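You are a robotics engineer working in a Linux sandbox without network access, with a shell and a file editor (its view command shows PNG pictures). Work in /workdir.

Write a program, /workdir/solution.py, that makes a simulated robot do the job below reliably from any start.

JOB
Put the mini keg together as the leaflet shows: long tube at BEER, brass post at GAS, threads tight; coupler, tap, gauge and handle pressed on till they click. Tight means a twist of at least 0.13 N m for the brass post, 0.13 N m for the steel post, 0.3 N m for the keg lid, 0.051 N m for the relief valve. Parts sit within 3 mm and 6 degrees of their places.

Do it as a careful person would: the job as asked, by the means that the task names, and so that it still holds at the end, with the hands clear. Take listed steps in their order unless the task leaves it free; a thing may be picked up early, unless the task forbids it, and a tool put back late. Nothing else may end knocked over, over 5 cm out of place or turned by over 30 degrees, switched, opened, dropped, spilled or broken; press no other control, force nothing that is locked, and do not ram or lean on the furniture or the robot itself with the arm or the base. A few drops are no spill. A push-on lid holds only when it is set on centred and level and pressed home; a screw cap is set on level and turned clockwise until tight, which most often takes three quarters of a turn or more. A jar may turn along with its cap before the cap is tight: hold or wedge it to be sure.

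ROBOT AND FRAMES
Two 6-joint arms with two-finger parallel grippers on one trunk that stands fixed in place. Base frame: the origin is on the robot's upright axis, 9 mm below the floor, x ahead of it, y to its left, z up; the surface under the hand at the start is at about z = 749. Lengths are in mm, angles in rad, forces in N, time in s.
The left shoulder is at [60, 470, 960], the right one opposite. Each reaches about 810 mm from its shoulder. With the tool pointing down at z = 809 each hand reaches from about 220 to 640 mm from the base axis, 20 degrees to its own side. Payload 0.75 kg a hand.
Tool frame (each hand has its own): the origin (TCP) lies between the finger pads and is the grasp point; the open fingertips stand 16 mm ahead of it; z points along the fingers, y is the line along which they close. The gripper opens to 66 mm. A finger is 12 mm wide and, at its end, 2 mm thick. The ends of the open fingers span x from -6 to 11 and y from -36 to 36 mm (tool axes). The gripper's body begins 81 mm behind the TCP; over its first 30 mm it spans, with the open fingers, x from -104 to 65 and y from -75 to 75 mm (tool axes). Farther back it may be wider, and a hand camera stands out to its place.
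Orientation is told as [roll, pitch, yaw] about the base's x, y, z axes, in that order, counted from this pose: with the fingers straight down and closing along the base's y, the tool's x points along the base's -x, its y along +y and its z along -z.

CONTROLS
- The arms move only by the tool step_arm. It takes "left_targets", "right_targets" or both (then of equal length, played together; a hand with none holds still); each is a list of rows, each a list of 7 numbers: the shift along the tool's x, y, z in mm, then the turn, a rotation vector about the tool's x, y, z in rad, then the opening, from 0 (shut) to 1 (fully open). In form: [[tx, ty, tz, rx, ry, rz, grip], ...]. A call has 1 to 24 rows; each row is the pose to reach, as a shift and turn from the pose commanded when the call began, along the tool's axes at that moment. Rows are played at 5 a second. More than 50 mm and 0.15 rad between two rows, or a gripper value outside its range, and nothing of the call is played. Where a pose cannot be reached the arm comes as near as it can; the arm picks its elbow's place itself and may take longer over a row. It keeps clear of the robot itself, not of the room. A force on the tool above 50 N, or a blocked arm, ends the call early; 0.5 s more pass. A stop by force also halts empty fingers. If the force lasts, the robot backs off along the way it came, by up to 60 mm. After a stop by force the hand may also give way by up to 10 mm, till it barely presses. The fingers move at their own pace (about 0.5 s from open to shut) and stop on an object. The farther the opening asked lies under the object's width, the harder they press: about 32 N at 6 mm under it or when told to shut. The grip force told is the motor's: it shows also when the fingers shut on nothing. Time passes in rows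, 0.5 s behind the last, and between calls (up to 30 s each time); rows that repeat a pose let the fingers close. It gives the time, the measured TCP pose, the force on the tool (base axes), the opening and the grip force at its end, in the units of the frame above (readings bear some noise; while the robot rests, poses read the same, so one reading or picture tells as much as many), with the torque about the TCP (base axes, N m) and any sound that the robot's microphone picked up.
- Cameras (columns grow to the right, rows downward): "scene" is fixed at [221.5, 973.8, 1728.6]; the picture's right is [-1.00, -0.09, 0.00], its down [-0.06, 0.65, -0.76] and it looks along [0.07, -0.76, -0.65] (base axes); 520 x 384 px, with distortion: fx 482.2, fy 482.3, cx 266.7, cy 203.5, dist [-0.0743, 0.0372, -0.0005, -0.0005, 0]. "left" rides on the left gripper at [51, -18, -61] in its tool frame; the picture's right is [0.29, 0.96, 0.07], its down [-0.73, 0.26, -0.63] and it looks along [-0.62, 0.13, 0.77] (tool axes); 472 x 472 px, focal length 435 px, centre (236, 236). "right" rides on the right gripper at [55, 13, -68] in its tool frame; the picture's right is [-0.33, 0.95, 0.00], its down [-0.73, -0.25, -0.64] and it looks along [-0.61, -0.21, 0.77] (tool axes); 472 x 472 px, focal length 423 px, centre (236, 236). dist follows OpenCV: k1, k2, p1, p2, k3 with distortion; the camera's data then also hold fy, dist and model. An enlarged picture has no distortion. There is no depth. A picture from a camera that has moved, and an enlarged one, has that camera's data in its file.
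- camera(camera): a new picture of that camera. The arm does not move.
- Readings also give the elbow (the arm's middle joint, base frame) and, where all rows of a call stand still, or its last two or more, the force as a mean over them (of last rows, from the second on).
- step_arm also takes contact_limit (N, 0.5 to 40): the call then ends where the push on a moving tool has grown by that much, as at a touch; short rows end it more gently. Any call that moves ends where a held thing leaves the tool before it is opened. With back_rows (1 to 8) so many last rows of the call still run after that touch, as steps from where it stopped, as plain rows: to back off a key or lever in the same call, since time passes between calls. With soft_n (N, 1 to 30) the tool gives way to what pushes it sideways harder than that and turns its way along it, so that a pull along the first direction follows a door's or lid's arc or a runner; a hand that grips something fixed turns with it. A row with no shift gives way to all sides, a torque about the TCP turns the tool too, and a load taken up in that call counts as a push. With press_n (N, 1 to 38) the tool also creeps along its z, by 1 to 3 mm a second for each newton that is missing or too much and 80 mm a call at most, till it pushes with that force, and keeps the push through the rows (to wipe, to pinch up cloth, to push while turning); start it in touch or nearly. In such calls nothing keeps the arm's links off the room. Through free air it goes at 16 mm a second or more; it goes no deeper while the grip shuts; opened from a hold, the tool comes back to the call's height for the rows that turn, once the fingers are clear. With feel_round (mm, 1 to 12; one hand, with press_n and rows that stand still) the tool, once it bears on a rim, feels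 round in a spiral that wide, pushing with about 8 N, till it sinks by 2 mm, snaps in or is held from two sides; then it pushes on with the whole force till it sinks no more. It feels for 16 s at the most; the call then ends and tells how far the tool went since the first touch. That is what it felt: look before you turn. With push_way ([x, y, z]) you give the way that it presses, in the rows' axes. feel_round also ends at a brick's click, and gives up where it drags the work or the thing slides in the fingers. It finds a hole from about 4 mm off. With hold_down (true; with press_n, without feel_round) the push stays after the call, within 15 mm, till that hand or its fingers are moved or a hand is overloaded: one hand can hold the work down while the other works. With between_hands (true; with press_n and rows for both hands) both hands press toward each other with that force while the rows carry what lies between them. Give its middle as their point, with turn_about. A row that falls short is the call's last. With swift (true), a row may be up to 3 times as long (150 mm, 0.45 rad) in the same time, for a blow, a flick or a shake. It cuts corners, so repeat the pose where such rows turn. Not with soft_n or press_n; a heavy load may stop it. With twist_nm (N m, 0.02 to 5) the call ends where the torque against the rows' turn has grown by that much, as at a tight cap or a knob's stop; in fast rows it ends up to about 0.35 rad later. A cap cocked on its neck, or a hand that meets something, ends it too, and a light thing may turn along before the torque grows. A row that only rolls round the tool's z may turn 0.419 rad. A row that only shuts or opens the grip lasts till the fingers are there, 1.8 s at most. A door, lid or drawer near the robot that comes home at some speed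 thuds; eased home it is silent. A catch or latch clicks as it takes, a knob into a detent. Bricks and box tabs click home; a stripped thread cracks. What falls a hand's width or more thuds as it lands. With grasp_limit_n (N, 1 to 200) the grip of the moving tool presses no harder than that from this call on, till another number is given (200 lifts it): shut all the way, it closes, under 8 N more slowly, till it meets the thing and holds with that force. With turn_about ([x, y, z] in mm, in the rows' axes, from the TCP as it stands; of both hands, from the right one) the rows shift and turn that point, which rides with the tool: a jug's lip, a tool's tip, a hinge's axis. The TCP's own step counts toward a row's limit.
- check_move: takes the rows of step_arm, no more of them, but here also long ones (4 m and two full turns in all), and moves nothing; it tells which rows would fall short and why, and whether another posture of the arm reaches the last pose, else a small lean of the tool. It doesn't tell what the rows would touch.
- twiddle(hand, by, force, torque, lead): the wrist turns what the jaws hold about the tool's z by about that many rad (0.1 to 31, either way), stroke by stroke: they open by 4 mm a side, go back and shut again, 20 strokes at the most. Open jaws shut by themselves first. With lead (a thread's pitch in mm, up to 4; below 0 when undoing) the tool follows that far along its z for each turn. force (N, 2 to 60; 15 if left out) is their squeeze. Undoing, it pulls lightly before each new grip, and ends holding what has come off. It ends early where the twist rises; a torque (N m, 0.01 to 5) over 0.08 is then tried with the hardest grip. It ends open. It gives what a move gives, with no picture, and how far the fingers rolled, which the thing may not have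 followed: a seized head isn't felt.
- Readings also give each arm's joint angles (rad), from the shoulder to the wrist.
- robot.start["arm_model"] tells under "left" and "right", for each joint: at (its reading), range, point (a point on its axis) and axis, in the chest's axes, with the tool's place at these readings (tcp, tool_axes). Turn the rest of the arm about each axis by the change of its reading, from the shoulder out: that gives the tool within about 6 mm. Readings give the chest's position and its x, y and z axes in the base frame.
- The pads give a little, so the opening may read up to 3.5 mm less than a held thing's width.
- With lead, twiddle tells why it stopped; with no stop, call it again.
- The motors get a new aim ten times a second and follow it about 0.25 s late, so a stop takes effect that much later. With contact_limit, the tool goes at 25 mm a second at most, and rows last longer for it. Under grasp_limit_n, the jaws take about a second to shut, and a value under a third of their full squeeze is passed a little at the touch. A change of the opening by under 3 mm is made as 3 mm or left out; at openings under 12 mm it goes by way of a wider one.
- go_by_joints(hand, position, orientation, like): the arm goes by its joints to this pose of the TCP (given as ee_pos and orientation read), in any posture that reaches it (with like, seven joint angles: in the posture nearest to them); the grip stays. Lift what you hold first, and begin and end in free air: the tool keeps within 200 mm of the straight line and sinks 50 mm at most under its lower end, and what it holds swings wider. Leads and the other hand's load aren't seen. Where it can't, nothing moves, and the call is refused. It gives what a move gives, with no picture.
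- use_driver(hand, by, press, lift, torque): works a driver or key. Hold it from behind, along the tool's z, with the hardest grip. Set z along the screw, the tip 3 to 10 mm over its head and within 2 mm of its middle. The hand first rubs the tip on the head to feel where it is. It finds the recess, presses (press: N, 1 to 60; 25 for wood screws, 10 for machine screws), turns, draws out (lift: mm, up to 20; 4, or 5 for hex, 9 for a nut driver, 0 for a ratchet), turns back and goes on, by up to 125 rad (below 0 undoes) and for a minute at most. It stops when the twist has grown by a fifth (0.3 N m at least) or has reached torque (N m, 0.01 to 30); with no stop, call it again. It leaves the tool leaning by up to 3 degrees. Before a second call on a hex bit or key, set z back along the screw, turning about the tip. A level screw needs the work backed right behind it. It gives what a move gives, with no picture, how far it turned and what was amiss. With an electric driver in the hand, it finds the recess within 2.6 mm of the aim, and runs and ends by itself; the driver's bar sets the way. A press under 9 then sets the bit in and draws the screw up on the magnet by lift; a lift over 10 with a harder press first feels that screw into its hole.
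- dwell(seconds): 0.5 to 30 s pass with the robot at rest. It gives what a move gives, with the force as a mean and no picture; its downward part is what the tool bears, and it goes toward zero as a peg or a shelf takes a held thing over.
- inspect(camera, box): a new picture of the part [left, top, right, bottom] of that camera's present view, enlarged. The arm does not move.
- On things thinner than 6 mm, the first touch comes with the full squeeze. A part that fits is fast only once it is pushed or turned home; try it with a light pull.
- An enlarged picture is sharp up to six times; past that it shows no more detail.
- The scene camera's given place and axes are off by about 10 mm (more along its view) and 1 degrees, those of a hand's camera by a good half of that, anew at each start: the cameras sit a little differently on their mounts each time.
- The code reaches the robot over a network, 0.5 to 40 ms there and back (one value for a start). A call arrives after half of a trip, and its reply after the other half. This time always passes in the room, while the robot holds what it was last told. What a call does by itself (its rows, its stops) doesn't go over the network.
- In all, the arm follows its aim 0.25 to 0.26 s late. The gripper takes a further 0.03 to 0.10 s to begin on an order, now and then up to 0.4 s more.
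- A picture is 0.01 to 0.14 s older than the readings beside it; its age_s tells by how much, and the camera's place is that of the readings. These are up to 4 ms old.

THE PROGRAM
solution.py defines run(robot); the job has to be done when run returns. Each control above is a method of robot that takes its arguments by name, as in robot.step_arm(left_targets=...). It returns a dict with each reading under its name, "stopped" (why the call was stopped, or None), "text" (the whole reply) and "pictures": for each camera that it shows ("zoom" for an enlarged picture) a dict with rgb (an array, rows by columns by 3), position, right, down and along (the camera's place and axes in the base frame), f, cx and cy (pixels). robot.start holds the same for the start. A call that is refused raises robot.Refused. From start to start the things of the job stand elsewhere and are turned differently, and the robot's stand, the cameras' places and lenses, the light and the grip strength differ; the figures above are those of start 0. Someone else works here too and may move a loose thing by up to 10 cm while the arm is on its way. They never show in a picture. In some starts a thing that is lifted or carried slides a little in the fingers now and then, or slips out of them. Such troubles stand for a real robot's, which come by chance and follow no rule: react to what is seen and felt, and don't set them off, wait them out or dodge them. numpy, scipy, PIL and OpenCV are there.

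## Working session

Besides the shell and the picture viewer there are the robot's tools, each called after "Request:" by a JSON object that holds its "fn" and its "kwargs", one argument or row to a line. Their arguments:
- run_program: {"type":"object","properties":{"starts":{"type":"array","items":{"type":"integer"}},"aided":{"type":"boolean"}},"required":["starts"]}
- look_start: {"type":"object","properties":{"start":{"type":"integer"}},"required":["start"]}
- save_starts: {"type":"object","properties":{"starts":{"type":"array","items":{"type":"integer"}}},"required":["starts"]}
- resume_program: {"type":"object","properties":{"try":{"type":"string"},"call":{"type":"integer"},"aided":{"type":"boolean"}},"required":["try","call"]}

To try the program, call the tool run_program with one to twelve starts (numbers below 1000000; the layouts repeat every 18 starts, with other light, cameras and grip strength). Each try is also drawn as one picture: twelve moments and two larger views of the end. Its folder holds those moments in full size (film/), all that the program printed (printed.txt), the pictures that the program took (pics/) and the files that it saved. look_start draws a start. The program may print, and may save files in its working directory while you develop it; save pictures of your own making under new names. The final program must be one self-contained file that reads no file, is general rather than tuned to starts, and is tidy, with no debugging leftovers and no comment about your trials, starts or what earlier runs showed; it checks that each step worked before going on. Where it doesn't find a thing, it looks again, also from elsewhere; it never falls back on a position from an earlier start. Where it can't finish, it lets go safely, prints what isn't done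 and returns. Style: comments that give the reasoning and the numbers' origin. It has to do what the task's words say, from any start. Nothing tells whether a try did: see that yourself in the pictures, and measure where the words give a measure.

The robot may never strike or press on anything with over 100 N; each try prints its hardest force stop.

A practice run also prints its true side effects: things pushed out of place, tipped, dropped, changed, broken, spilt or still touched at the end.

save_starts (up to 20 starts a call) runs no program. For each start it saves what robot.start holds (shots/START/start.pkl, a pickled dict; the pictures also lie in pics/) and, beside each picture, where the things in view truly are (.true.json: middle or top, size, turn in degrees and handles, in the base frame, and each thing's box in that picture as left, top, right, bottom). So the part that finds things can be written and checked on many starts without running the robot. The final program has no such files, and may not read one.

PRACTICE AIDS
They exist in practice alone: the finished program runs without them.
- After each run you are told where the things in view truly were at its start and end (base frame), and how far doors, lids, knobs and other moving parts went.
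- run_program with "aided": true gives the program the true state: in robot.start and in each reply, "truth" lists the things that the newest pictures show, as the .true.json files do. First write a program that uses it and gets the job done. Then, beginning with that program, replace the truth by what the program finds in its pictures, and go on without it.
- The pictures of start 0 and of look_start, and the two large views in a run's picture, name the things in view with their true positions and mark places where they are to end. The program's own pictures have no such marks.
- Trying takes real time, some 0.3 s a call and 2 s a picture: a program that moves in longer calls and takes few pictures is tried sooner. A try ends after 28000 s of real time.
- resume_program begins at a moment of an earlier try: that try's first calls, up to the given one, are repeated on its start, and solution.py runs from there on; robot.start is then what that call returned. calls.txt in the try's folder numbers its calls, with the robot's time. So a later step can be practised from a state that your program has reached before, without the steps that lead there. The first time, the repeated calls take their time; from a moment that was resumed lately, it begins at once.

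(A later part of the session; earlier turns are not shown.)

```bash
cd /workdir && cut -c1-130 runs/030_start7/log.txt | grep -v 'relook\|  keg\| aim\|  part\| in \['
```

```text
#564 782 examine valve 0.602 [327.89  254.273 744.801] [-1.     0.001  0.006]
#564 782 plan valve left 5.255 False tilt 1.571 20.246 [407.897 233.012 744.303]
#574 805 take valve 19.0 20.246 33.0
#584 823 sink [ -86.825 -164.077 -134.267] lag 0.552 [-3.4  2.5  2. ]
#585 823 sink [ -87.369 -163.764 -134.456] lag 2.341 [-3.6  2.4  5.2]
#586 824 sink [ -88.474 -163.15  -134.318] lag 4.495 [-2.3  1.3  6.7]
#594 837 examine valve 0.57 [410.278 232.322 744.386] [-1.    -0.001  0.015]
#594 837 plan valve left 1.89 True tilt 1.222 20.246 [322.439  43.103 921.7  ]
#602 849 take valve 19.0 20.246 32.8
#629 876 sink [-0.047 -0.238 25.63 ] lag 0.903 [ 1.2 -0.6  2.3]
#630 877 sink [-0.04  -0.193 25.671] lag 3.451 [0.1 0.8 5.6]
#638 884 SEEN valve 0.649 [ 0.003 -0.109 26.189] [0.004 0.006 1.053]
#639 884 TRUTH valve [([321.0, 41.0, 939.0], 52.0, 0, [925.0, 952.0])]
#640 885 CHECKPOINT valve 640
#649 904 roll 5.753 got 5.748 lag 0.004 moved [-0.1 -0.4 -0.9] F [-1.  -0.3 -0.4] Tz 0.0 19.7
#650 904 TRUTH valve [([321.0, 41.0, 937.0], 81.0, 0, [923.0, 951.0])]
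#661 923 roll 5.751 got 5.74 lag 0.011 moved [ 0.1  0.1 -1.3] F [-0.1 -2.7 -0.2] Tz 0.01 19.4
#662 923 TRUTH valve [([321.0, 41.0, 936.0], 113.0, 0, [922.0, 950.0])]
#673 941 roll 5.751 got 5.744 lag 0.006 moved [ 0.4  0.4 -1.3] F [-1.3 -1.4 -0.9] Tz 0.0 19.7
#674 941 TRUTH valve [([321.0, 41.0, 935.0], 147.0, 0, [921.0, 949.0])]
#683 958   >> step_arm stopped in row 19 (left hand): the torque grew by the amount asked; the commanded pose is now the measured 
#683 958 roll 5.756 got 4.9 lag 0.0 moved [-0.3 -1.6 -1.4] F [-1.3  1.  -0.3] Tz -0.04 19.7
#684 958 TRUTH valve [([321.0, 41.0, 934.0], -121.0, 0, [920.0, 948.0])]
#685 959 CHECKPOINT valvesnug 685
#687 961 roll 0.04 got 0.029 lag 0.028 moved [0. 0. 0.] F [ 0.9 -2.2  2.1] Tz 0.06 19.0
#688 962 roll 0.04 got 0.042 lag 0.025 moved [ 0.1  0.1 -0.1] F [ 1.7 -2.5  2.9] Tz 0.04 19.0
#689 963 roll 0.04 got 0.04 lag 0.026 moved [-0.1 -0.  -0. ] F [ 1.7 -2.6  3.1] Tz 0.05 19.0
#690 964 roll 0.04 got 0.032 lag 0.034 moved [-0.   0.2  0.1] F [-2.7  3.5 -6.6] Tz 0.07 19.0
#691 966 roll 0.04 got 0.046 lag 0.028 moved [ 0.  -0.1 -0.1] F [-2.1  2.2 -0.6] Tz 0.04 19.0
#692 967 roll 0.04 got 0.034 lag 0.034 moved [ 0.1  0.  -0. ] F [ 1.2 -2.4  3.8] Tz 0.09 19.0
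#693 968 roll 0.04 got 0.042 lag 0.032 moved [-0. -0.  0.] F [ 0.3 -0.8  0.5] Tz 0.07 19.0
#694 969 roll 0.04 got 0.029 lag 0.042 moved [ 0.2  0.1 -0. ] F [-1.9  1.6  4.3] Tz 0.24 19.0
#695 970 roll 0.04 got 0.035 lag 0.047 moved [ 0.  0. -0.] F [-0.4  1.4  1.9] Tz 0.3 19.0
#696 971 roll 0.04 got 0.036 lag 0.051 moved [-0.1  0.1 -0. ] F [-0.8 -1.  -1.7] Tz 0.34 19.0
#697 973 roll 0.04 got 0.039 lag 0.052 moved [ 0.  0. -0.] F [-2.2  2.6 -1.4] Tz 0.37 19.0
#698 974 roll 0.04 got 0.043 lag 0.049 moved [-0. -0.  0.] F [-2.3  2.7 -1.6] Tz 0.33 18.7
#699 975 roll 0.04 got 0.036 lag 0.053 moved [-0.1  0.  -0. ] F [-2.2  3.8 -1.7] Tz 0.38 18.7
#700 976 roll 0.04 got 0.034 lag 0.059 moved [ 0.2 -0.   0. ] F [ 1.  -3.1  3.1] Tz 0.43 18.7
#701 976 TRUTH valve [([321.0, 41.0, 934.0], -136.0, 0, [920.0, 948.0])]
#701 976 TRUTH mini keg [([321.0, 41.0, 825.0], -177.0, 0, [735.0, 914.0])]
#710 994 examine coupler 0.531 [578.178  34.235 751.839] [ 0.937  0.345 -0.056]
#710 994 plan coupler left 3.124 True tilt 1.047 29.668 [392.437  47.404 915.552]
#720 1020 take coupler 28.2 29.668 32.4
#739 1045 sink [-62.27   -0.628  27.796] lag -3.083 [-4.8  1.9  1. ]
#740 1045 sink [-62.332  -0.649  19.604] lag -3.189 [-2.2  0.6  1. ]
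#741 1046 sink [-62.902  -0.039  16.769] lag -1.18 [-0.3  0.9  2.3]
#742 1047 sink [-63.075   0.421  16.63 ] lag 1.844 [-2.7  3.2  6.2]
#743 1048 sink [-63.038   0.527  17.076] lag 4.345 [-1.8  4.2  5.6]
#751 1054 SEEN coupler 0.531 [-62.669   0.486  17.458] [ 0.007  0.005 -2.049]
#752 1054 TRUTH coupler [([398.0, 41.0, 945.0], 65.0, 0, [915.0, 975.0])]
#753 1056 CHECKPOINT coupler 753
#764 1075 turn 2.049 28.6
#766 1077 TRUTH coupler [([391.0, 52.0, 945.0], -178.0, 0, [915.0, 975.0])]
#767 1078 CHECKPOINT precoupler 767
#768 1079 press 2 [-0.006  0.087  0.427 -0.009 -0.     0.001] [ 7.2 -8.9  2.8] None
#769 1080 press 4 [ 0.095 -0.011  0.425 -0.011 -0.002  0.001] [ 3.4 -6.1  1.8] None
#770 1081 press 6 [-0.008  0.092  0.417 -0.013 -0.005  0.002] [ 5.3 -7.2  4.7] None
#771 1081 press 8 [ 0.092 -0.007  0.315 -0.015 -0.006  0.002] [ 4.  -6.   4.6] None
#772 1082 press 10 [ 0.091 -0.004  0.31  -0.017 -0.008  0.002] [ 2.5 -5.6  6.9] None
#773 1083 press 12 [ 0.091 -0.003  0.307 -0.018 -0.009  0.002] [ 3.3 -5.8  7.4] None
#774 1084 press 14 [-0.011 -0.002  0.302 -0.022 -0.011  0.002] [ 2.2 -4.2  8.4] None
#775 1084 press 16 [-0.011  0.001  0.297 -0.023 -0.013  0.003] [ 1.6 -3.7 10.3] None
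#776 1085 press 18 [-0.014  0.103  0.192 -0.027 -0.015  0.003] [ 0.7 -2.6 11. ] None
#777 1086 press 20 [-0.013  0.004  0.19  -0.029 -0.016  0.003] [ 0.9 -3.2 12. ] None
#778 1087 press 22 [-0.013 -0.094 -0.015 -0.032 -0.018  0.001] [ 0.3 -2.1 12.5] None
#779 1087 press 24 [-0.115 -0.092 -0.02  -0.036 -0.02   0.001] [ 0.6 -1.7 13.3] None
#780 1088 press 26 [-0.014 -0.189 -0.024 -0.038 -0.023  0.001] [-0.3  0.  14.7] None
#781 1089 press 28 [-0.115 -0.189 -0.127 -0.041 -0.024  0.001] [-1.1 -0.2 16.3] None
#782 1090 press 30 [-0.116 -0.187 -0.132 -0.045 -0.026  0.001] [-2.4  0.1 17. ] None
#790 1094 SEEN coupler 0.417 [-62.879   0.223  16.975] [-0.002  0.013 -2.065]
#791 1094 TRUTH coupler [([392.0, 52.0, 945.0], 179.0, 0, [915.0, 975.0])]
#792 1096 CHECKPOINT oncoupler 792
#797 1107 examine tap 0.529 [ 292.12  -373.942  752.016] [ 0.968  0.239 -0.069]
#797 1107 plan tap right 1.626 True tilt 0.873 33.874 [252.509  38.909 915.692]
#805 1128 take tap 32.3 33.874 33.1
#824 1148 sink [61.996  0.59  30.082] lag -0.368 [0.8 1.1 1.9]
#825 1148 sink [61.566  0.557 24.331] lag -0.451 [0.5 2.  2.1]
#826 1149 sink [62.144 -0.257 18.586] lag -0.443 [0.  1.5 1.7]
#827 1150 sink [62.261  0.1   17.145] lag 0.383 [-0.1  0.3  2.8]
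#828 1151 sink [62.08  -0.075 17.137] lag 2.374 [0.2 1.2 4.2]
#829 1152 sink [61.977 -0.367 17.145] lag 4.383 [-0.2  1.3  4.3]
#837 1157 SEEN tap 0.534 [62.648  0.069 17.147] [-0.    -0.001  0.031]
#838 1157 TRUTH tap [([249.0, 55.0, 945.0], -175.0, 0, [915.0, 975.0])]
#839 1159 CHECKPOINT tap 839
#848 1176 turn -0.031 28.6
#850 1177 TRUTH tap [([249.0, 56.0, 945.0], -177.0, 0, [915.0, 975.0])]
#851 1178 CHECKPOINT pretap 851
#852 1179 press 2 [ 0.224  0.916 -0.903  0.005 -0.001  0.006] [-2.1  1.9  4.2] None
#853 1180 press 4 [ 0.431  0.42  -0.909  0.001 -0.003  0.007] [ 0.6 -1.1  5.8] None
#854 1180 press 6 [ 0.632  0.32  -1.01  -0.001 -0.003  0.007] [0.3 0.7 9.5] None
#855 1181 press 8 [ 0.734  0.224 -1.115 -0.002 -0.005  0.007] [-0.8 -0.3 16.4] None
#856 1182 press 10 [ 0.837  0.127 -1.221 -0.006 -0.007  0.005] [-1.1  0.6 19.4] None
#857 1182 press 12 [ 0.837  0.228 -1.227 -0.011 -0.009  0.005] [-1.9  0.7 20.3] None
#858 1183 press 14 [ 0.838  0.227 -1.23  -0.015 -0.009  0.005] [-1.2  2.5 21.8] None
#859 1184 press 16 [ 0.842  0.03  -1.334 -0.017 -0.011  0.005] [-2.3  2.6 24.6] None
#860 1185   >> go_by_joints None {'heard': 'snap'}
#860 1185 press 18 [ 0.441  0.129 -2.234 -0.018 -0.011  0.005] [-1.7  6.2 25.2] snap
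#861 1186 press 20 [ 0.541  0.129 -2.334 -0.018 -0.011  0.005] [-2.3  5.9 27.2] None
#862 1186 press 22 [ 0.541  0.129 -2.336 -0.02  -0.011  0.005] [-3.5  6.5 30.2] None
#863 1187 press 24 [ 0.545  0.032 -2.342 -0.023 -0.013  0.005] [-4.7  8.1 32.9] None
#864 1188 press 26 [ 0.546  0.033 -2.448 -0.029 -0.014  0.005] [-5.2  8.3 34.4] None
#865 1189 press 28 [ 0.548 -0.067 -2.848 -0.03  -0.014  0.005] [-5.4  9.5 35.3] None
#866 1189 press 30 [ 0.65  -0.267 -3.348 -0.032 -0.015  0.005] [-5.2  9.1 35.9] None
#874 1193 SEEN tap 0.41 [63.094  0.627 16.546] [-0.001 -0.002  0.025]
#875 1193 TRUTH tap [([249.0, 55.0, 944.0], -177.0, 0, [914.0, 974.0])]
#876 1195 CHECKPOINT ontap 876
#882 1209 examine gauge 0.08 [ 431.865 -181.6    734.186] [0.    0.004 1.   ]
#882 1209 plan gauge right 1.853 True tilt 0.873 19.225 [393.44   46.79  965.162]
#890 1225 take gauge 0.0 19.225 26.3
```

```bash
cd /workdir && ls && wc -l src/* exp/*.py tools/*.py
```

```text
exp
pics
runs
shots
solution.py
src
start0
tools
     8 src/00_head.py
    92 src/10_geometry.py
   158 src/20_solids.py
    94 src/25_parts.py
   183 src/30_picture.py
   104 src/35_chain.py
    73 src/40_room.py
   245 src/45_arm.py
   106 src/50_calibration.py
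    27 src/55_recognise.py
   146 src/60_grasps.py
    97 src/65_handling.py
    24 exp/e1.py
    76 exp/e10.py
    18 exp/e11.py
    25 exp/e12.py
    18 exp/e13.py
    12 exp/e14.py
    77 exp/e15.py
     6 exp/e16.py
    21 exp/e17.py
    19 exp/e18.py
     6 exp/e19.py
    11 exp/e2.py
     8 exp/e20.py
     7 exp/e21.py
    36 exp/e22.py
    29 exp/e3.py
    36 exp/e4.py
    13 exp/e5.py
    13 exp/e6.py
    16 exp/e7.py
    15 exp/e8.py
    22 exp/e9.py
    55 exp/harness.py
     1 exp/lay.py
    94 exp/lib0.py
     7 tools/build.py
     2 tools/ck.py
    17 tools/dev.py
    26 tools/fitarm.py
    34 tools/fitfingers.py
    29 tools/fitkeg.py
    58 tools/fitparts.py
    28 tools/fitshape.py
    11 tools/lay.py
    14 tools/lay2.py
    36 tools/lay3.py
     6 tools/mont.py
    20 tools/mt.py
    22 tools/pics.py
    20 tools/pl.py
     7 tools/shapes0.py
  2328 total
```

```bash
cd /workdir && cat src/00_head* src/10_geometry* src/20_solids* src/25_parts*
```

```text
"""Assemble the mini keg."""
import itertools

import cv2
import numpy as np
from scipy.optimize import least_squares
from scipy.spatial.distance import cdist
from scipy.spatial.transform import Rotation
# ---------------------------------------------------------------------------
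# Rigid-body helpers. A pose is a 4x4 matrix; lengths are mm, angles rad.
# ---------------------------------------------------------------------------
EX, EY, EZ = np.eye(3)
DOWN = np.diag([-1.0, 1.0, -1.0])  # the tool's axes at orientation [0, 0, 0]


def norm(v):
    return np.linalg.norm(v, axis=-1)


def unit(v):
    v = np.asarray(v, float)
    return v / np.maximum(norm(v), 1e-12)[..., None]


def wrap(angle):
    return (angle + np.pi) % (2 * np.pi) - np.pi


def heading(v):
    return np.arctan2(v[1], v[0])


def rot(vector):
    return cv2.Rodrigues(np.array(vector, float))[0]


def rotvec(R):
    return Rotation.from_matrix(R[..., :3, :3]).as_rotvec()


def rx(angle):
    return rot(EX * angle)


def ry(angle):
    return rot(EY * angle)


def rz(angle):
    return rot(EZ * angle)


def angle_between(a, b):
    return np.arctan2(norm(np.cross(a, b)), np.dot(a, b))


def swing(a, b):
    """The smallest rotation that takes direction a to direction b."""
    return rot(unit(np.cross(a, b)) * angle_between(a, b))


def pose(R=np.eye(3), p=(0, 0, 0)):
    T = np.eye(4)
    T[:3, :3], T[:3, 3] = R, p
    return T


def at(x, y, z):
    return pose(p=(x, y, z))


def inv(T):
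    return pose(T[:3, :3].T, -T[:3, :3].T @ T[:3, 3])


def apply(T, points):
    return np.asarray(points, float) @ T[:3, :3].T + T[:3, 3]


def shifted(T, shift):
    return pose(T[:3, :3], T[:3, 3] + shift)


def nudged(T, step):
    """T shifted by step[:3] and turned about its own origin by step[3:]."""
    return pose(rot(step[3:]) @ T[:3, :3], T[:3, 3] + step[:3])


def difference(A, B):
    """The step for which nudged(B, step) is A."""
    return np.concatenate([(A - B)[..., :3, 3], rotvec(A[..., :3, :3] @ np.swapaxes(B[..., :3, :3], -1, -2))], -1)


def lever(arm):
    """Turns a step of a pose into the step of a point that is fixed to it by that arm."""
    return np.block([[np.eye(3), np.cross(arm, np.eye(3))], [np.zeros((3, 3)), np.eye(3)]])


def turned_about(T, R, point):
    return pose(R @ T[:3, :3], point + R @ (T[:3, 3] - point))
# ---------------------------------------------------------------------------
# Shapes. Every part is a few bodies of revolution, so its outline in a picture
# can be computed for any pose and laid over what the camera really sees.
# ---------------------------------------------------------------------------
class Solid:
    """A body of revolution about the z axis of its frame.

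    The profile runs from the bottom round the outside to the top. Each row is
    (radius, height, how clearly that rim shows from 0 to 1, colour of the
    surface from there to the next row). With sides it is a prism, and the
    radii are those of its flats.
    """

    def __init__(self, rows, frame=np.eye(4), sides=0):
        self.rows, self.frame, self.sides = rows, frame, sides
        self.r, self.z, self.rim = np.array([row[:3] for row in rows], float).T
        self.colours = [row[3] for row in rows]
        self.normals = unit(np.c_[np.diff(self.z), -np.diff(self.r)])
        self.extent = norm(frame[:3, 3]) + np.hypot(self.r, self.z).max()

    def placed(self, T, scale=1.0):
        rows = [(r * scale, z * scale, rim, colour) for r, z, rim, colour in self.rows]
        return Solid(rows, T @ pose(self.frame[:3, :3], self.frame[:3, 3] * scale), self.sides)

    def outline(self, eye, gap):
        """Rows of point, tangent, outward normal and weight, about gap apart."""
        eye = apply(inv(self.frame), eye)
        pieces = []

        def add(angle, r, z, tangent, normal, weight):
            out = np.c_[np.cos(angle), np.sin(angle), 0 * angle]
            points = out * np.reshape(r, (-1, 1)) + EZ * np.reshape(z, (-1, 1))
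            pieces.append(np.c_[points, tangent + 0 * out, out * normal[0] + EZ * normal[1], weight + 0 * angle])

        sector = 2 * np.pi / max(self.sides, 1)
        for i in np.flatnonzero(self.r):
            count = int(np.clip(2 * np.pi * self.r[i] / gap, 12, 120))
            angle = (np.arange(count) + 0.5) * 2 * np.pi / count
            facing = np.round(angle / sector) * sector if self.sides else angle
            faces = self.normals[max(i - 1, 0):i + 1]
            toward = (np.outer(faces[:, 0], eye[0] * np.cos(facing) + eye[1] * np.sin(facing) - self.r[i])
                      + faces[:, 1:] * (eye[2] - self.z[i])) > 0
            # Even a faint rim shows where the surface turns away from the eye there.
            weight = np.maximum(self.rim[i] * toward.any(0), 0.7 * (toward[0] != toward[-1]))
            angle, facing = angle[weight > 0], facing[weight > 0]
            add(angle, self.r[i] / np.cos(angle - facing), self.z[i], np.c_[-np.sin(facing), np.cos(facing), 0 * angle],
                unit(faces.sum(0)), weight[weight > 0])
        for i, (nr, nz) in enumerate(self.normals):
            count = min(int(np.hypot(self.r[i + 1] - self.r[i], self.z[i + 1] - self.z[i]) / gap + 0.4), 40)
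            if nr < 0.05 or count == 0:
                continue
            t = (np.arange(count) + 0.5) / count
            r, z = self.r[i] + t * (self.r[i + 1] - self.r[i]), self.z[i] + t * (self.z[i + 1] - self.z[i])
            for k in range(self.sides):
                add((k + 0.5) * sector + 0 * t, r / np.cos(sector / 2), z, EZ, (nr, nz), 1.0)
            # A smooth side shows where the line of sight grazes it.
            graze = (r + nz * (z - eye[2]) / nr) / max(norm(eye[:2]), 1e-6)
            seen = np.abs(graze) < 1
            for side in () if self.sides else (-1, 1):
                angle = heading(eye) + side * np.arccos(graze[seen])
                add(angle, r[seen], z[seen], np.c_[-nz * np.cos(angle), -nz * np.sin(angle), nr + 0 * angle], (nr, nz), 1.0)
        rows = np.vstack(pieces + [np.zeros((0, 10))])
        R = self.frame[:3, :3]
        return np.c_[apply(self.frame, rows[:, :3]), rows[:, 3:6] @ R.T, rows[:, 6:9] @ R.T, rows[:, 9]]

    def surface(self, gap):
        """Points spread over the surface, their normals and their colours."""
        points, normals, colours = [], [], []
        for i, (nr, nz) in enumerate(self.normals):
            (r0, r1), (z0, z1) = self.r[i:i + 2], self.z[i:i + 2]
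            count = int(np.pi * (r0 + r1) * np.hypot(r1 - r0, z1 - z0) / gap ** 2 + 0.5)
            t = (np.arange(count) + 0.5) / max(count, 1)
            if abs(r1 - r0) > 0.1:
                t = (np.sqrt(r0 ** 2 + t * (r1 ** 2 - r0 ** 2)) - r0) / (r1 - r0)
            angle = 2.39996 * np.arange(count)  # the golden angle spreads them evenly
            out = np.c_[np.cos(angle), np.sin(angle), 0 * angle]
            points.append(out * (r0 + t * (r1 - r0))[:, None] + EZ * (z0 + t * (z1 - z0))[:, None])
            normals.append(out * nr + EZ * nz)
            colours += [self.colours[i]] * count
        return apply(self.frame, np.vstack(points)), np.vstack(normals) @ self.frame[:3, :3].T, np.array(colours, str)

    def distance(self, points):
        """How far the points lie outside, with each outer wall taken as a full cylinder."""
        p = apply(inv(self.frame), points)
        walls = np.flatnonzero(self.normals[:, 0] > 0.05)
        radii = np.maximum(self.r[walls], self.r[walls + 1]) / (np.cos(np.pi / self.sides) if self.sides else 1)
        out = norm(p[..., :2])[..., None] - radii
        over = np.maximum(self.z[walls] - p[..., 2:], p[..., 2:] - self.z[walls + 1])
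        return np.where((out > 0) & (over > 0), np.hypot(out, over), np.maximum(out, over)).min(-1)

    def hides(self, points, eye):
        """Which points' lines of sight cross one of the profile's cones."""
        back = inv(self.frame)
        p = apply(back, points)
        d = apply(back, eye) - p
        flat = np.maximum((d[:, :2] ** 2).sum(1), 1e-9)
        near = (p[:, 0] * d[:, 1] - p[:, 1] * d[:, 0]) ** 2 / flat < self.r.max() ** 2
        p, d = p[near], d[near]
        rise = np.where(np.abs(np.diff(self.z)) < 1e-3, 1e-3, np.diff(self.z))[:, None]
        u0, u1 = (p[:, 2] - self.z[:-1, None]) / rise, d[:, 2] / rise
        r0, r1 = self.r[:-1, None] + u0 * np.diff(self.r)[:, None], u1 * np.diff(self.r)[:, None]
        a = flat[near] - r1 ** 2
        b = (p[:, :2] * d[:, :2]).sum(1) - r0 * r1
        square = b ** 2 - a * ((p[:, :2] ** 2).sum(1) - r0 ** 2)
        hidden = np.zeros(len(points), bool)
        for sign in (-1, 1):
            t = (-b + sign * np.sqrt(np.maximum(square, 0))) / np.where(a == 0, 1e-12, a)
            u = u0 + t * u1
            hidden[near] |= ((square > 0) & (t > 0) & (t < 1) & (u >= 0) & (u <= 1)).any(0)
        return hidden


class Block:
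    """A convex body with eight corners: four round one end, then the same four round the other."""

    FACES = np.array([[0, 1, 2, 3], [4, 5, 6, 7]] + [[i, (i + 1) % 4, (i + 1) % 4 + 4, i + 4] for i in range(4)])

    def __init__(self, corners):
        self.corners = np.array(corners, float)
        self.extent = norm(self.corners).max()
        faces = self.corners[self.FACES]
        self.middles = faces.mean(1)
        normals = unit(np.cross(faces[:, 2] - faces[:, 0], faces[:, 3] - faces[:, 1]))
        self.normals = normals * np.sign((normals * (self.middles - self.corners.mean(0))).sum(1))[:, None]

    def outline(self, eye, gap):
        """The silhouette, without the second end, where the real body goes on."""
        toward = (self.normals * (eye - self.middles)).sum(1) > 0
        pieces = []
        for i in range(4):
            for j, face in (((i + 1) % 4, 0), (i + 4, 2 + (i - 1) % 4)):
                if toward[2 + i] != toward[face]:
                    edge = self.corners[j] - self.corners[i]
                    count = int(norm(edge) / gap) + 1
                    points = self.corners[i] + np.outer((np.arange(count) + 0.5) / count, edge)
                    pieces.append(np.c_[points, np.tile(np.r_[unit(edge), 0, 0, 0, 1], (count, 1))])
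        return np.vstack(pieces)

    def distance(self, points):
        return (points @ self.normals.T - (self.normals * self.middles).sum(1)).max(-1)

    def hides(self, points, eye):
        return np.zeros(len(points), bool)


def box(length, width, height):
    return Block([(x * length / 2, y * width / 2, z) for z in (height, 0) for x, y in ((1, 1), (-1, 1), (-1, -1), (1, -1))])


def placed(shape, T, scale=1.0):
    return [solid.placed(T, scale) for solid in shape]


def unhidden(points, eye, solids):
    seen = np.ones(len(points), bool)
    for solid in solids:
        seen[seen] = ~solid.hides(points[seen], eye)
    return seen
# ---------------------------------------------------------------------------
# The parts, measured in close-up pictures of the smallest kit. All parts of a
# kit share one scale, which the calibration finds. A part's origin is the middle
# of the end that goes on first, and its z points up once it is fitted. Barb,
# spout and dial point along -y. The keg's origin is the middle of its top face,
# and its x points from GAS to BEER.
# ---------------------------------------------------------------------------
PORT, KEG_HEIGHT, KEG_RADIUS = 62.8, 143.6, 91.9


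def rod(start, end, radius, rim, colour):
    way = np.subtract(end, start)
    rows = [(radius, 0, 0, colour), (radius, norm(way), rim, colour), (0, norm(way), 0, colour)]
    return Solid(rows, pose(swing(EZ, unit(way)), start))


def port_shape(x, colour):
    return Solid([(17.57, 0, 1, colour), (12.83, 0, 0.4, "steel"), (12.83, 1.7, 0, "steel"), (12.33, 2.2, 0.4, "steel"),
                  (6.85, 2.2, 0, "steel"), (6.85, 10.28, 0, "steel"), (5.95, 11.18, 0.3, "steel"),
                  (4.24, 11.18, 1, "hole"), (4.24, 0, 0, "hole")], at(x, 0, 0))


def tube_shape(length):
    return [Solid([(0, 0, 0, "steel"), (3.79, 0, 0.5, "steel"), (3.79, length - 1.93, 0, "steel"),
                   (6.485, length - 1.93, 0.5, "steel"), (6.485, length, 1, "steel"), (3.4, length, 0.6, "hole"),
                   (3.4, length - 9, 0, "hole")])]


def post_shape(metal):
    return [Solid([(7.47, 0, 0, metal), (10.5, 0, 0.7, metal), (10.5, 13.24, 0.7, metal), (9.14, 13.24, 0, metal)], sides=6),
            Solid([(7.47, 8, 0, "hole"), (7.47, 0, 1, metal), (9.14, 0, 0, metal), (9.14, 13.24, 0.3, metal),
                   (9.14, 23.14, 1, "black"), (9.14, 24.86, 1, metal), (9.14, 30.38, 0, metal), (7.87, 31.55, 0.3, metal),
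                   (4.18, 31.55, 0.7, "hole"), (4.18, 27, 0, "hole")])]


def socket_body(colour):
    return Solid([(10.78, 15, 0, "hole"), (10.78, 0, 1, colour), (15.1, 0, 0.7, colour), (15.1, 11.48, 0.5, colour),
                  (13.23, 11.48, 0, colour), (13.23, 18.78, 0.3, colour), (13.23, 40.18, 0.3, colour),
                  (10.46, 43.09, 0.3, colour), (3.75, 43.09, 0.3, "steel"), (3.75, 53, 0, "steel"),
                  (3.15, 53.64, 0.4, "steel"), (0, 53.64, 0, "steel")])


SHAPES = {
    "keg": [Solid([(0, -KEG_HEIGHT, 0, "black"), (90.4, -KEG_HEIGHT, 0, "black"), (KEG_RADIUS, -142.1, 0, "black"),
                   (KEG_RADIUS, -122.6, 0, "black"), (90.26, -121.6, 0.5, "steel")]
                  + [(80.81 + 9.45 * np.cos(a), 9.45 * (np.sin(a) - 1), 0, "steel") for a in np.linspace(0, np.pi / 2, 6)]
                  + [(22.69, 0, 0, "steel"), (22.69, 15.97, 0, "steel"), (21.93, 16.87, 0.4, "steel"),
                     (19.72, 16.87, 1, "hole"), (19.72, 0, 0, "hole")]),
            port_shape(-PORT, "yellow"), port_shape(PORT, "black")],
    "short tube": tube_shape(44.89),
    "long tube": tube_shape(143.2),
    "poppet": [Solid([(0, 0, 0, "steel"), (1.3, 0, 0, "steel"), (2.3, 1, 0.3, "steel"), (2.3, 5.55, 0, "steel"),
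                      (4.7, 5.55, 0, "steel"), (5.25, 6.1, 0.3, "steel"), (5.25, 8.05, 0.3, "steel"), (5.2, 19.45, 1, "red"),
                      (5.2, 21.39, 0.2, "red"), (3.6, 23.1, 0, "red"), (2.9, 23.1, 1, "steel"), (2, 25.87, 0.4, "steel"),
                      (0, 25.87, 0, "steel")])],
    "brass post": post_shape("brass"),
    "steel post": post_shape("steel"),
    "seal": [Solid([(23.72, 0.3, 0, "red"), (24, 0, 0, "red"), (27.45, 0, 0, "red"), (27.75, 0.3, 0, "red"),
                    (27.75, 4.45, 0, "red"), (27.45, 4.75, 0.3, "red"), (24, 4.75, 0.3, "red"), (23.72, 4.45, 0, "red"),
                    (23.72, 0.3, 0, "red"), (24, 0, 0, "red")])],
    "lid": [Solid([(23, 0, 0, "steel"), (27.8, 0, 0.5, "steel"), (27.8, 14.79, 1, "steel"), (26.2, 17.02, 1, "steel"),
                   (3.78, 17.02, 0, "steel"), (3.78, 23.2, 0, "steel"), (3.1, 23.95, 0.3, "steel"), (0, 23.95, 0, "steel")])],
    "valve": [Solid([(4.2, 6, 0, "hole"), (4.2, 0, 1, "blue"), (8.95, 0, 0.7, "blue"), (9.03, 8.3, 0.2, "blue"),
                     (9.03, 16.01, 0.5, "blue"), (5.62, 19.98, 0.5, "blue"), (1.68, 19.98, 0.7, "steel"),
                     (1.68, 24.92, 0.4, "steel"), (0, 24.92, 0, "steel")])],
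    "coupler": [socket_body("grey"), rod((0, -12, 31.46), (0, -28.64, 31.46), 4.35, 0.5, "steel")],
    "tap": [socket_body("black"), rod((0, -12, 32.63), (0, -36.78, 32.63), 3.82, 0, "steel"),
            rod((0, -36.78, 32.63), (0, -44.23, 18.09), 3.82, 0.5, "steel")],
    "gauge": [Solid([(4.4, 8, 0, "hole"), (4.4, 0, 1, "brass"), (8.19, 0, 0.7, "brass"), (8.19, 11.06, 0.7, "brass"),
                     (5.82, 11.06, 0, "brass"), (5.82, 16, 0, "brass")]),
              Solid([(0, -8.57, 0, "black"), (17.21, -8.57, 0.4, "black"), (19.1, -6.68, 0.4, "black"),
                     (19.1, 8.57, 1, "white"), (0, 8.57, 0, "white")], pose(rx(np.pi / 2), (0, 0, 34.54)))],
    "handle": [Solid([(4.2, 8, 0, "hole"), (4.2, 0, 1, "steel"), (8.15, 0, 0.7, "steel"), (8.15, 11.03, 1, "wood"),
                      (11.5, 55.51, 0, "wood"), (10.49, 60.23, 0.2, "wood"), (6.84, 62.93, 0.2, "wood"),
                      (0, 62.93, 0, "wood")])],
}

# How a part can rest: its axis' tilt from upright and its spin about that axis, in degrees.
RESTS = {
    "short tube": [(0, 0), (86.4, 0), (180, 0)], "long tube": [(0, 0), (88.9, 0)], "poppet": [(0, 0), (90, 0)],
    "brass post": [(0, 0), (90, 0), (180, 0)], "steel post": [(0, 0), (90, 0), (180, 0)], "seal": [(0, 0)], "lid": [(0, 0)],
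    "valve": [(0, 0), (90, 0)], "coupler": [(0, 0), (93.4, 20), (93.4, 160)], "tap": [(0, 0), (93.8, 14), (93.8, 166)],
    "gauge": [(0, 0), (90, 90), (90, -90)], "handle": [(0, 0), (86.4, 0)],
}
# Where the fingers may pinch a part: height on its axis and the width there.
PINCHES = {
    "short tube": [(34, 7.58), (27, 7.58)], "long tube": [(122, 7.58)], "poppet": [(17, 10.5)],
    "brass post": [(23.5, 18.3)], "steel post": [(23.5, 18.3)], "seal": [(4.5, 55.5)], "lid": [(9, 55.6)],
    "valve": [(11, 18.05)], "coupler": [(34, 26.45), (26, 26.45), (19.5, 26.45), (7, 30.2)],
    "tap": [(34, 26.45), (26, 26.45), (19.5, 26.45), (7, 30.2)], "gauge": [(34.5, 38.2), (34.5, 17.14)],
    "handle": [(35, 20.3)],
}
POINTED = ("coupler", "tap", "gauge")  # the parts whose spin shows in the leaflet's view from above
TOPPLY = ("long tube", "poppet")  # these do not stand by themselves
```

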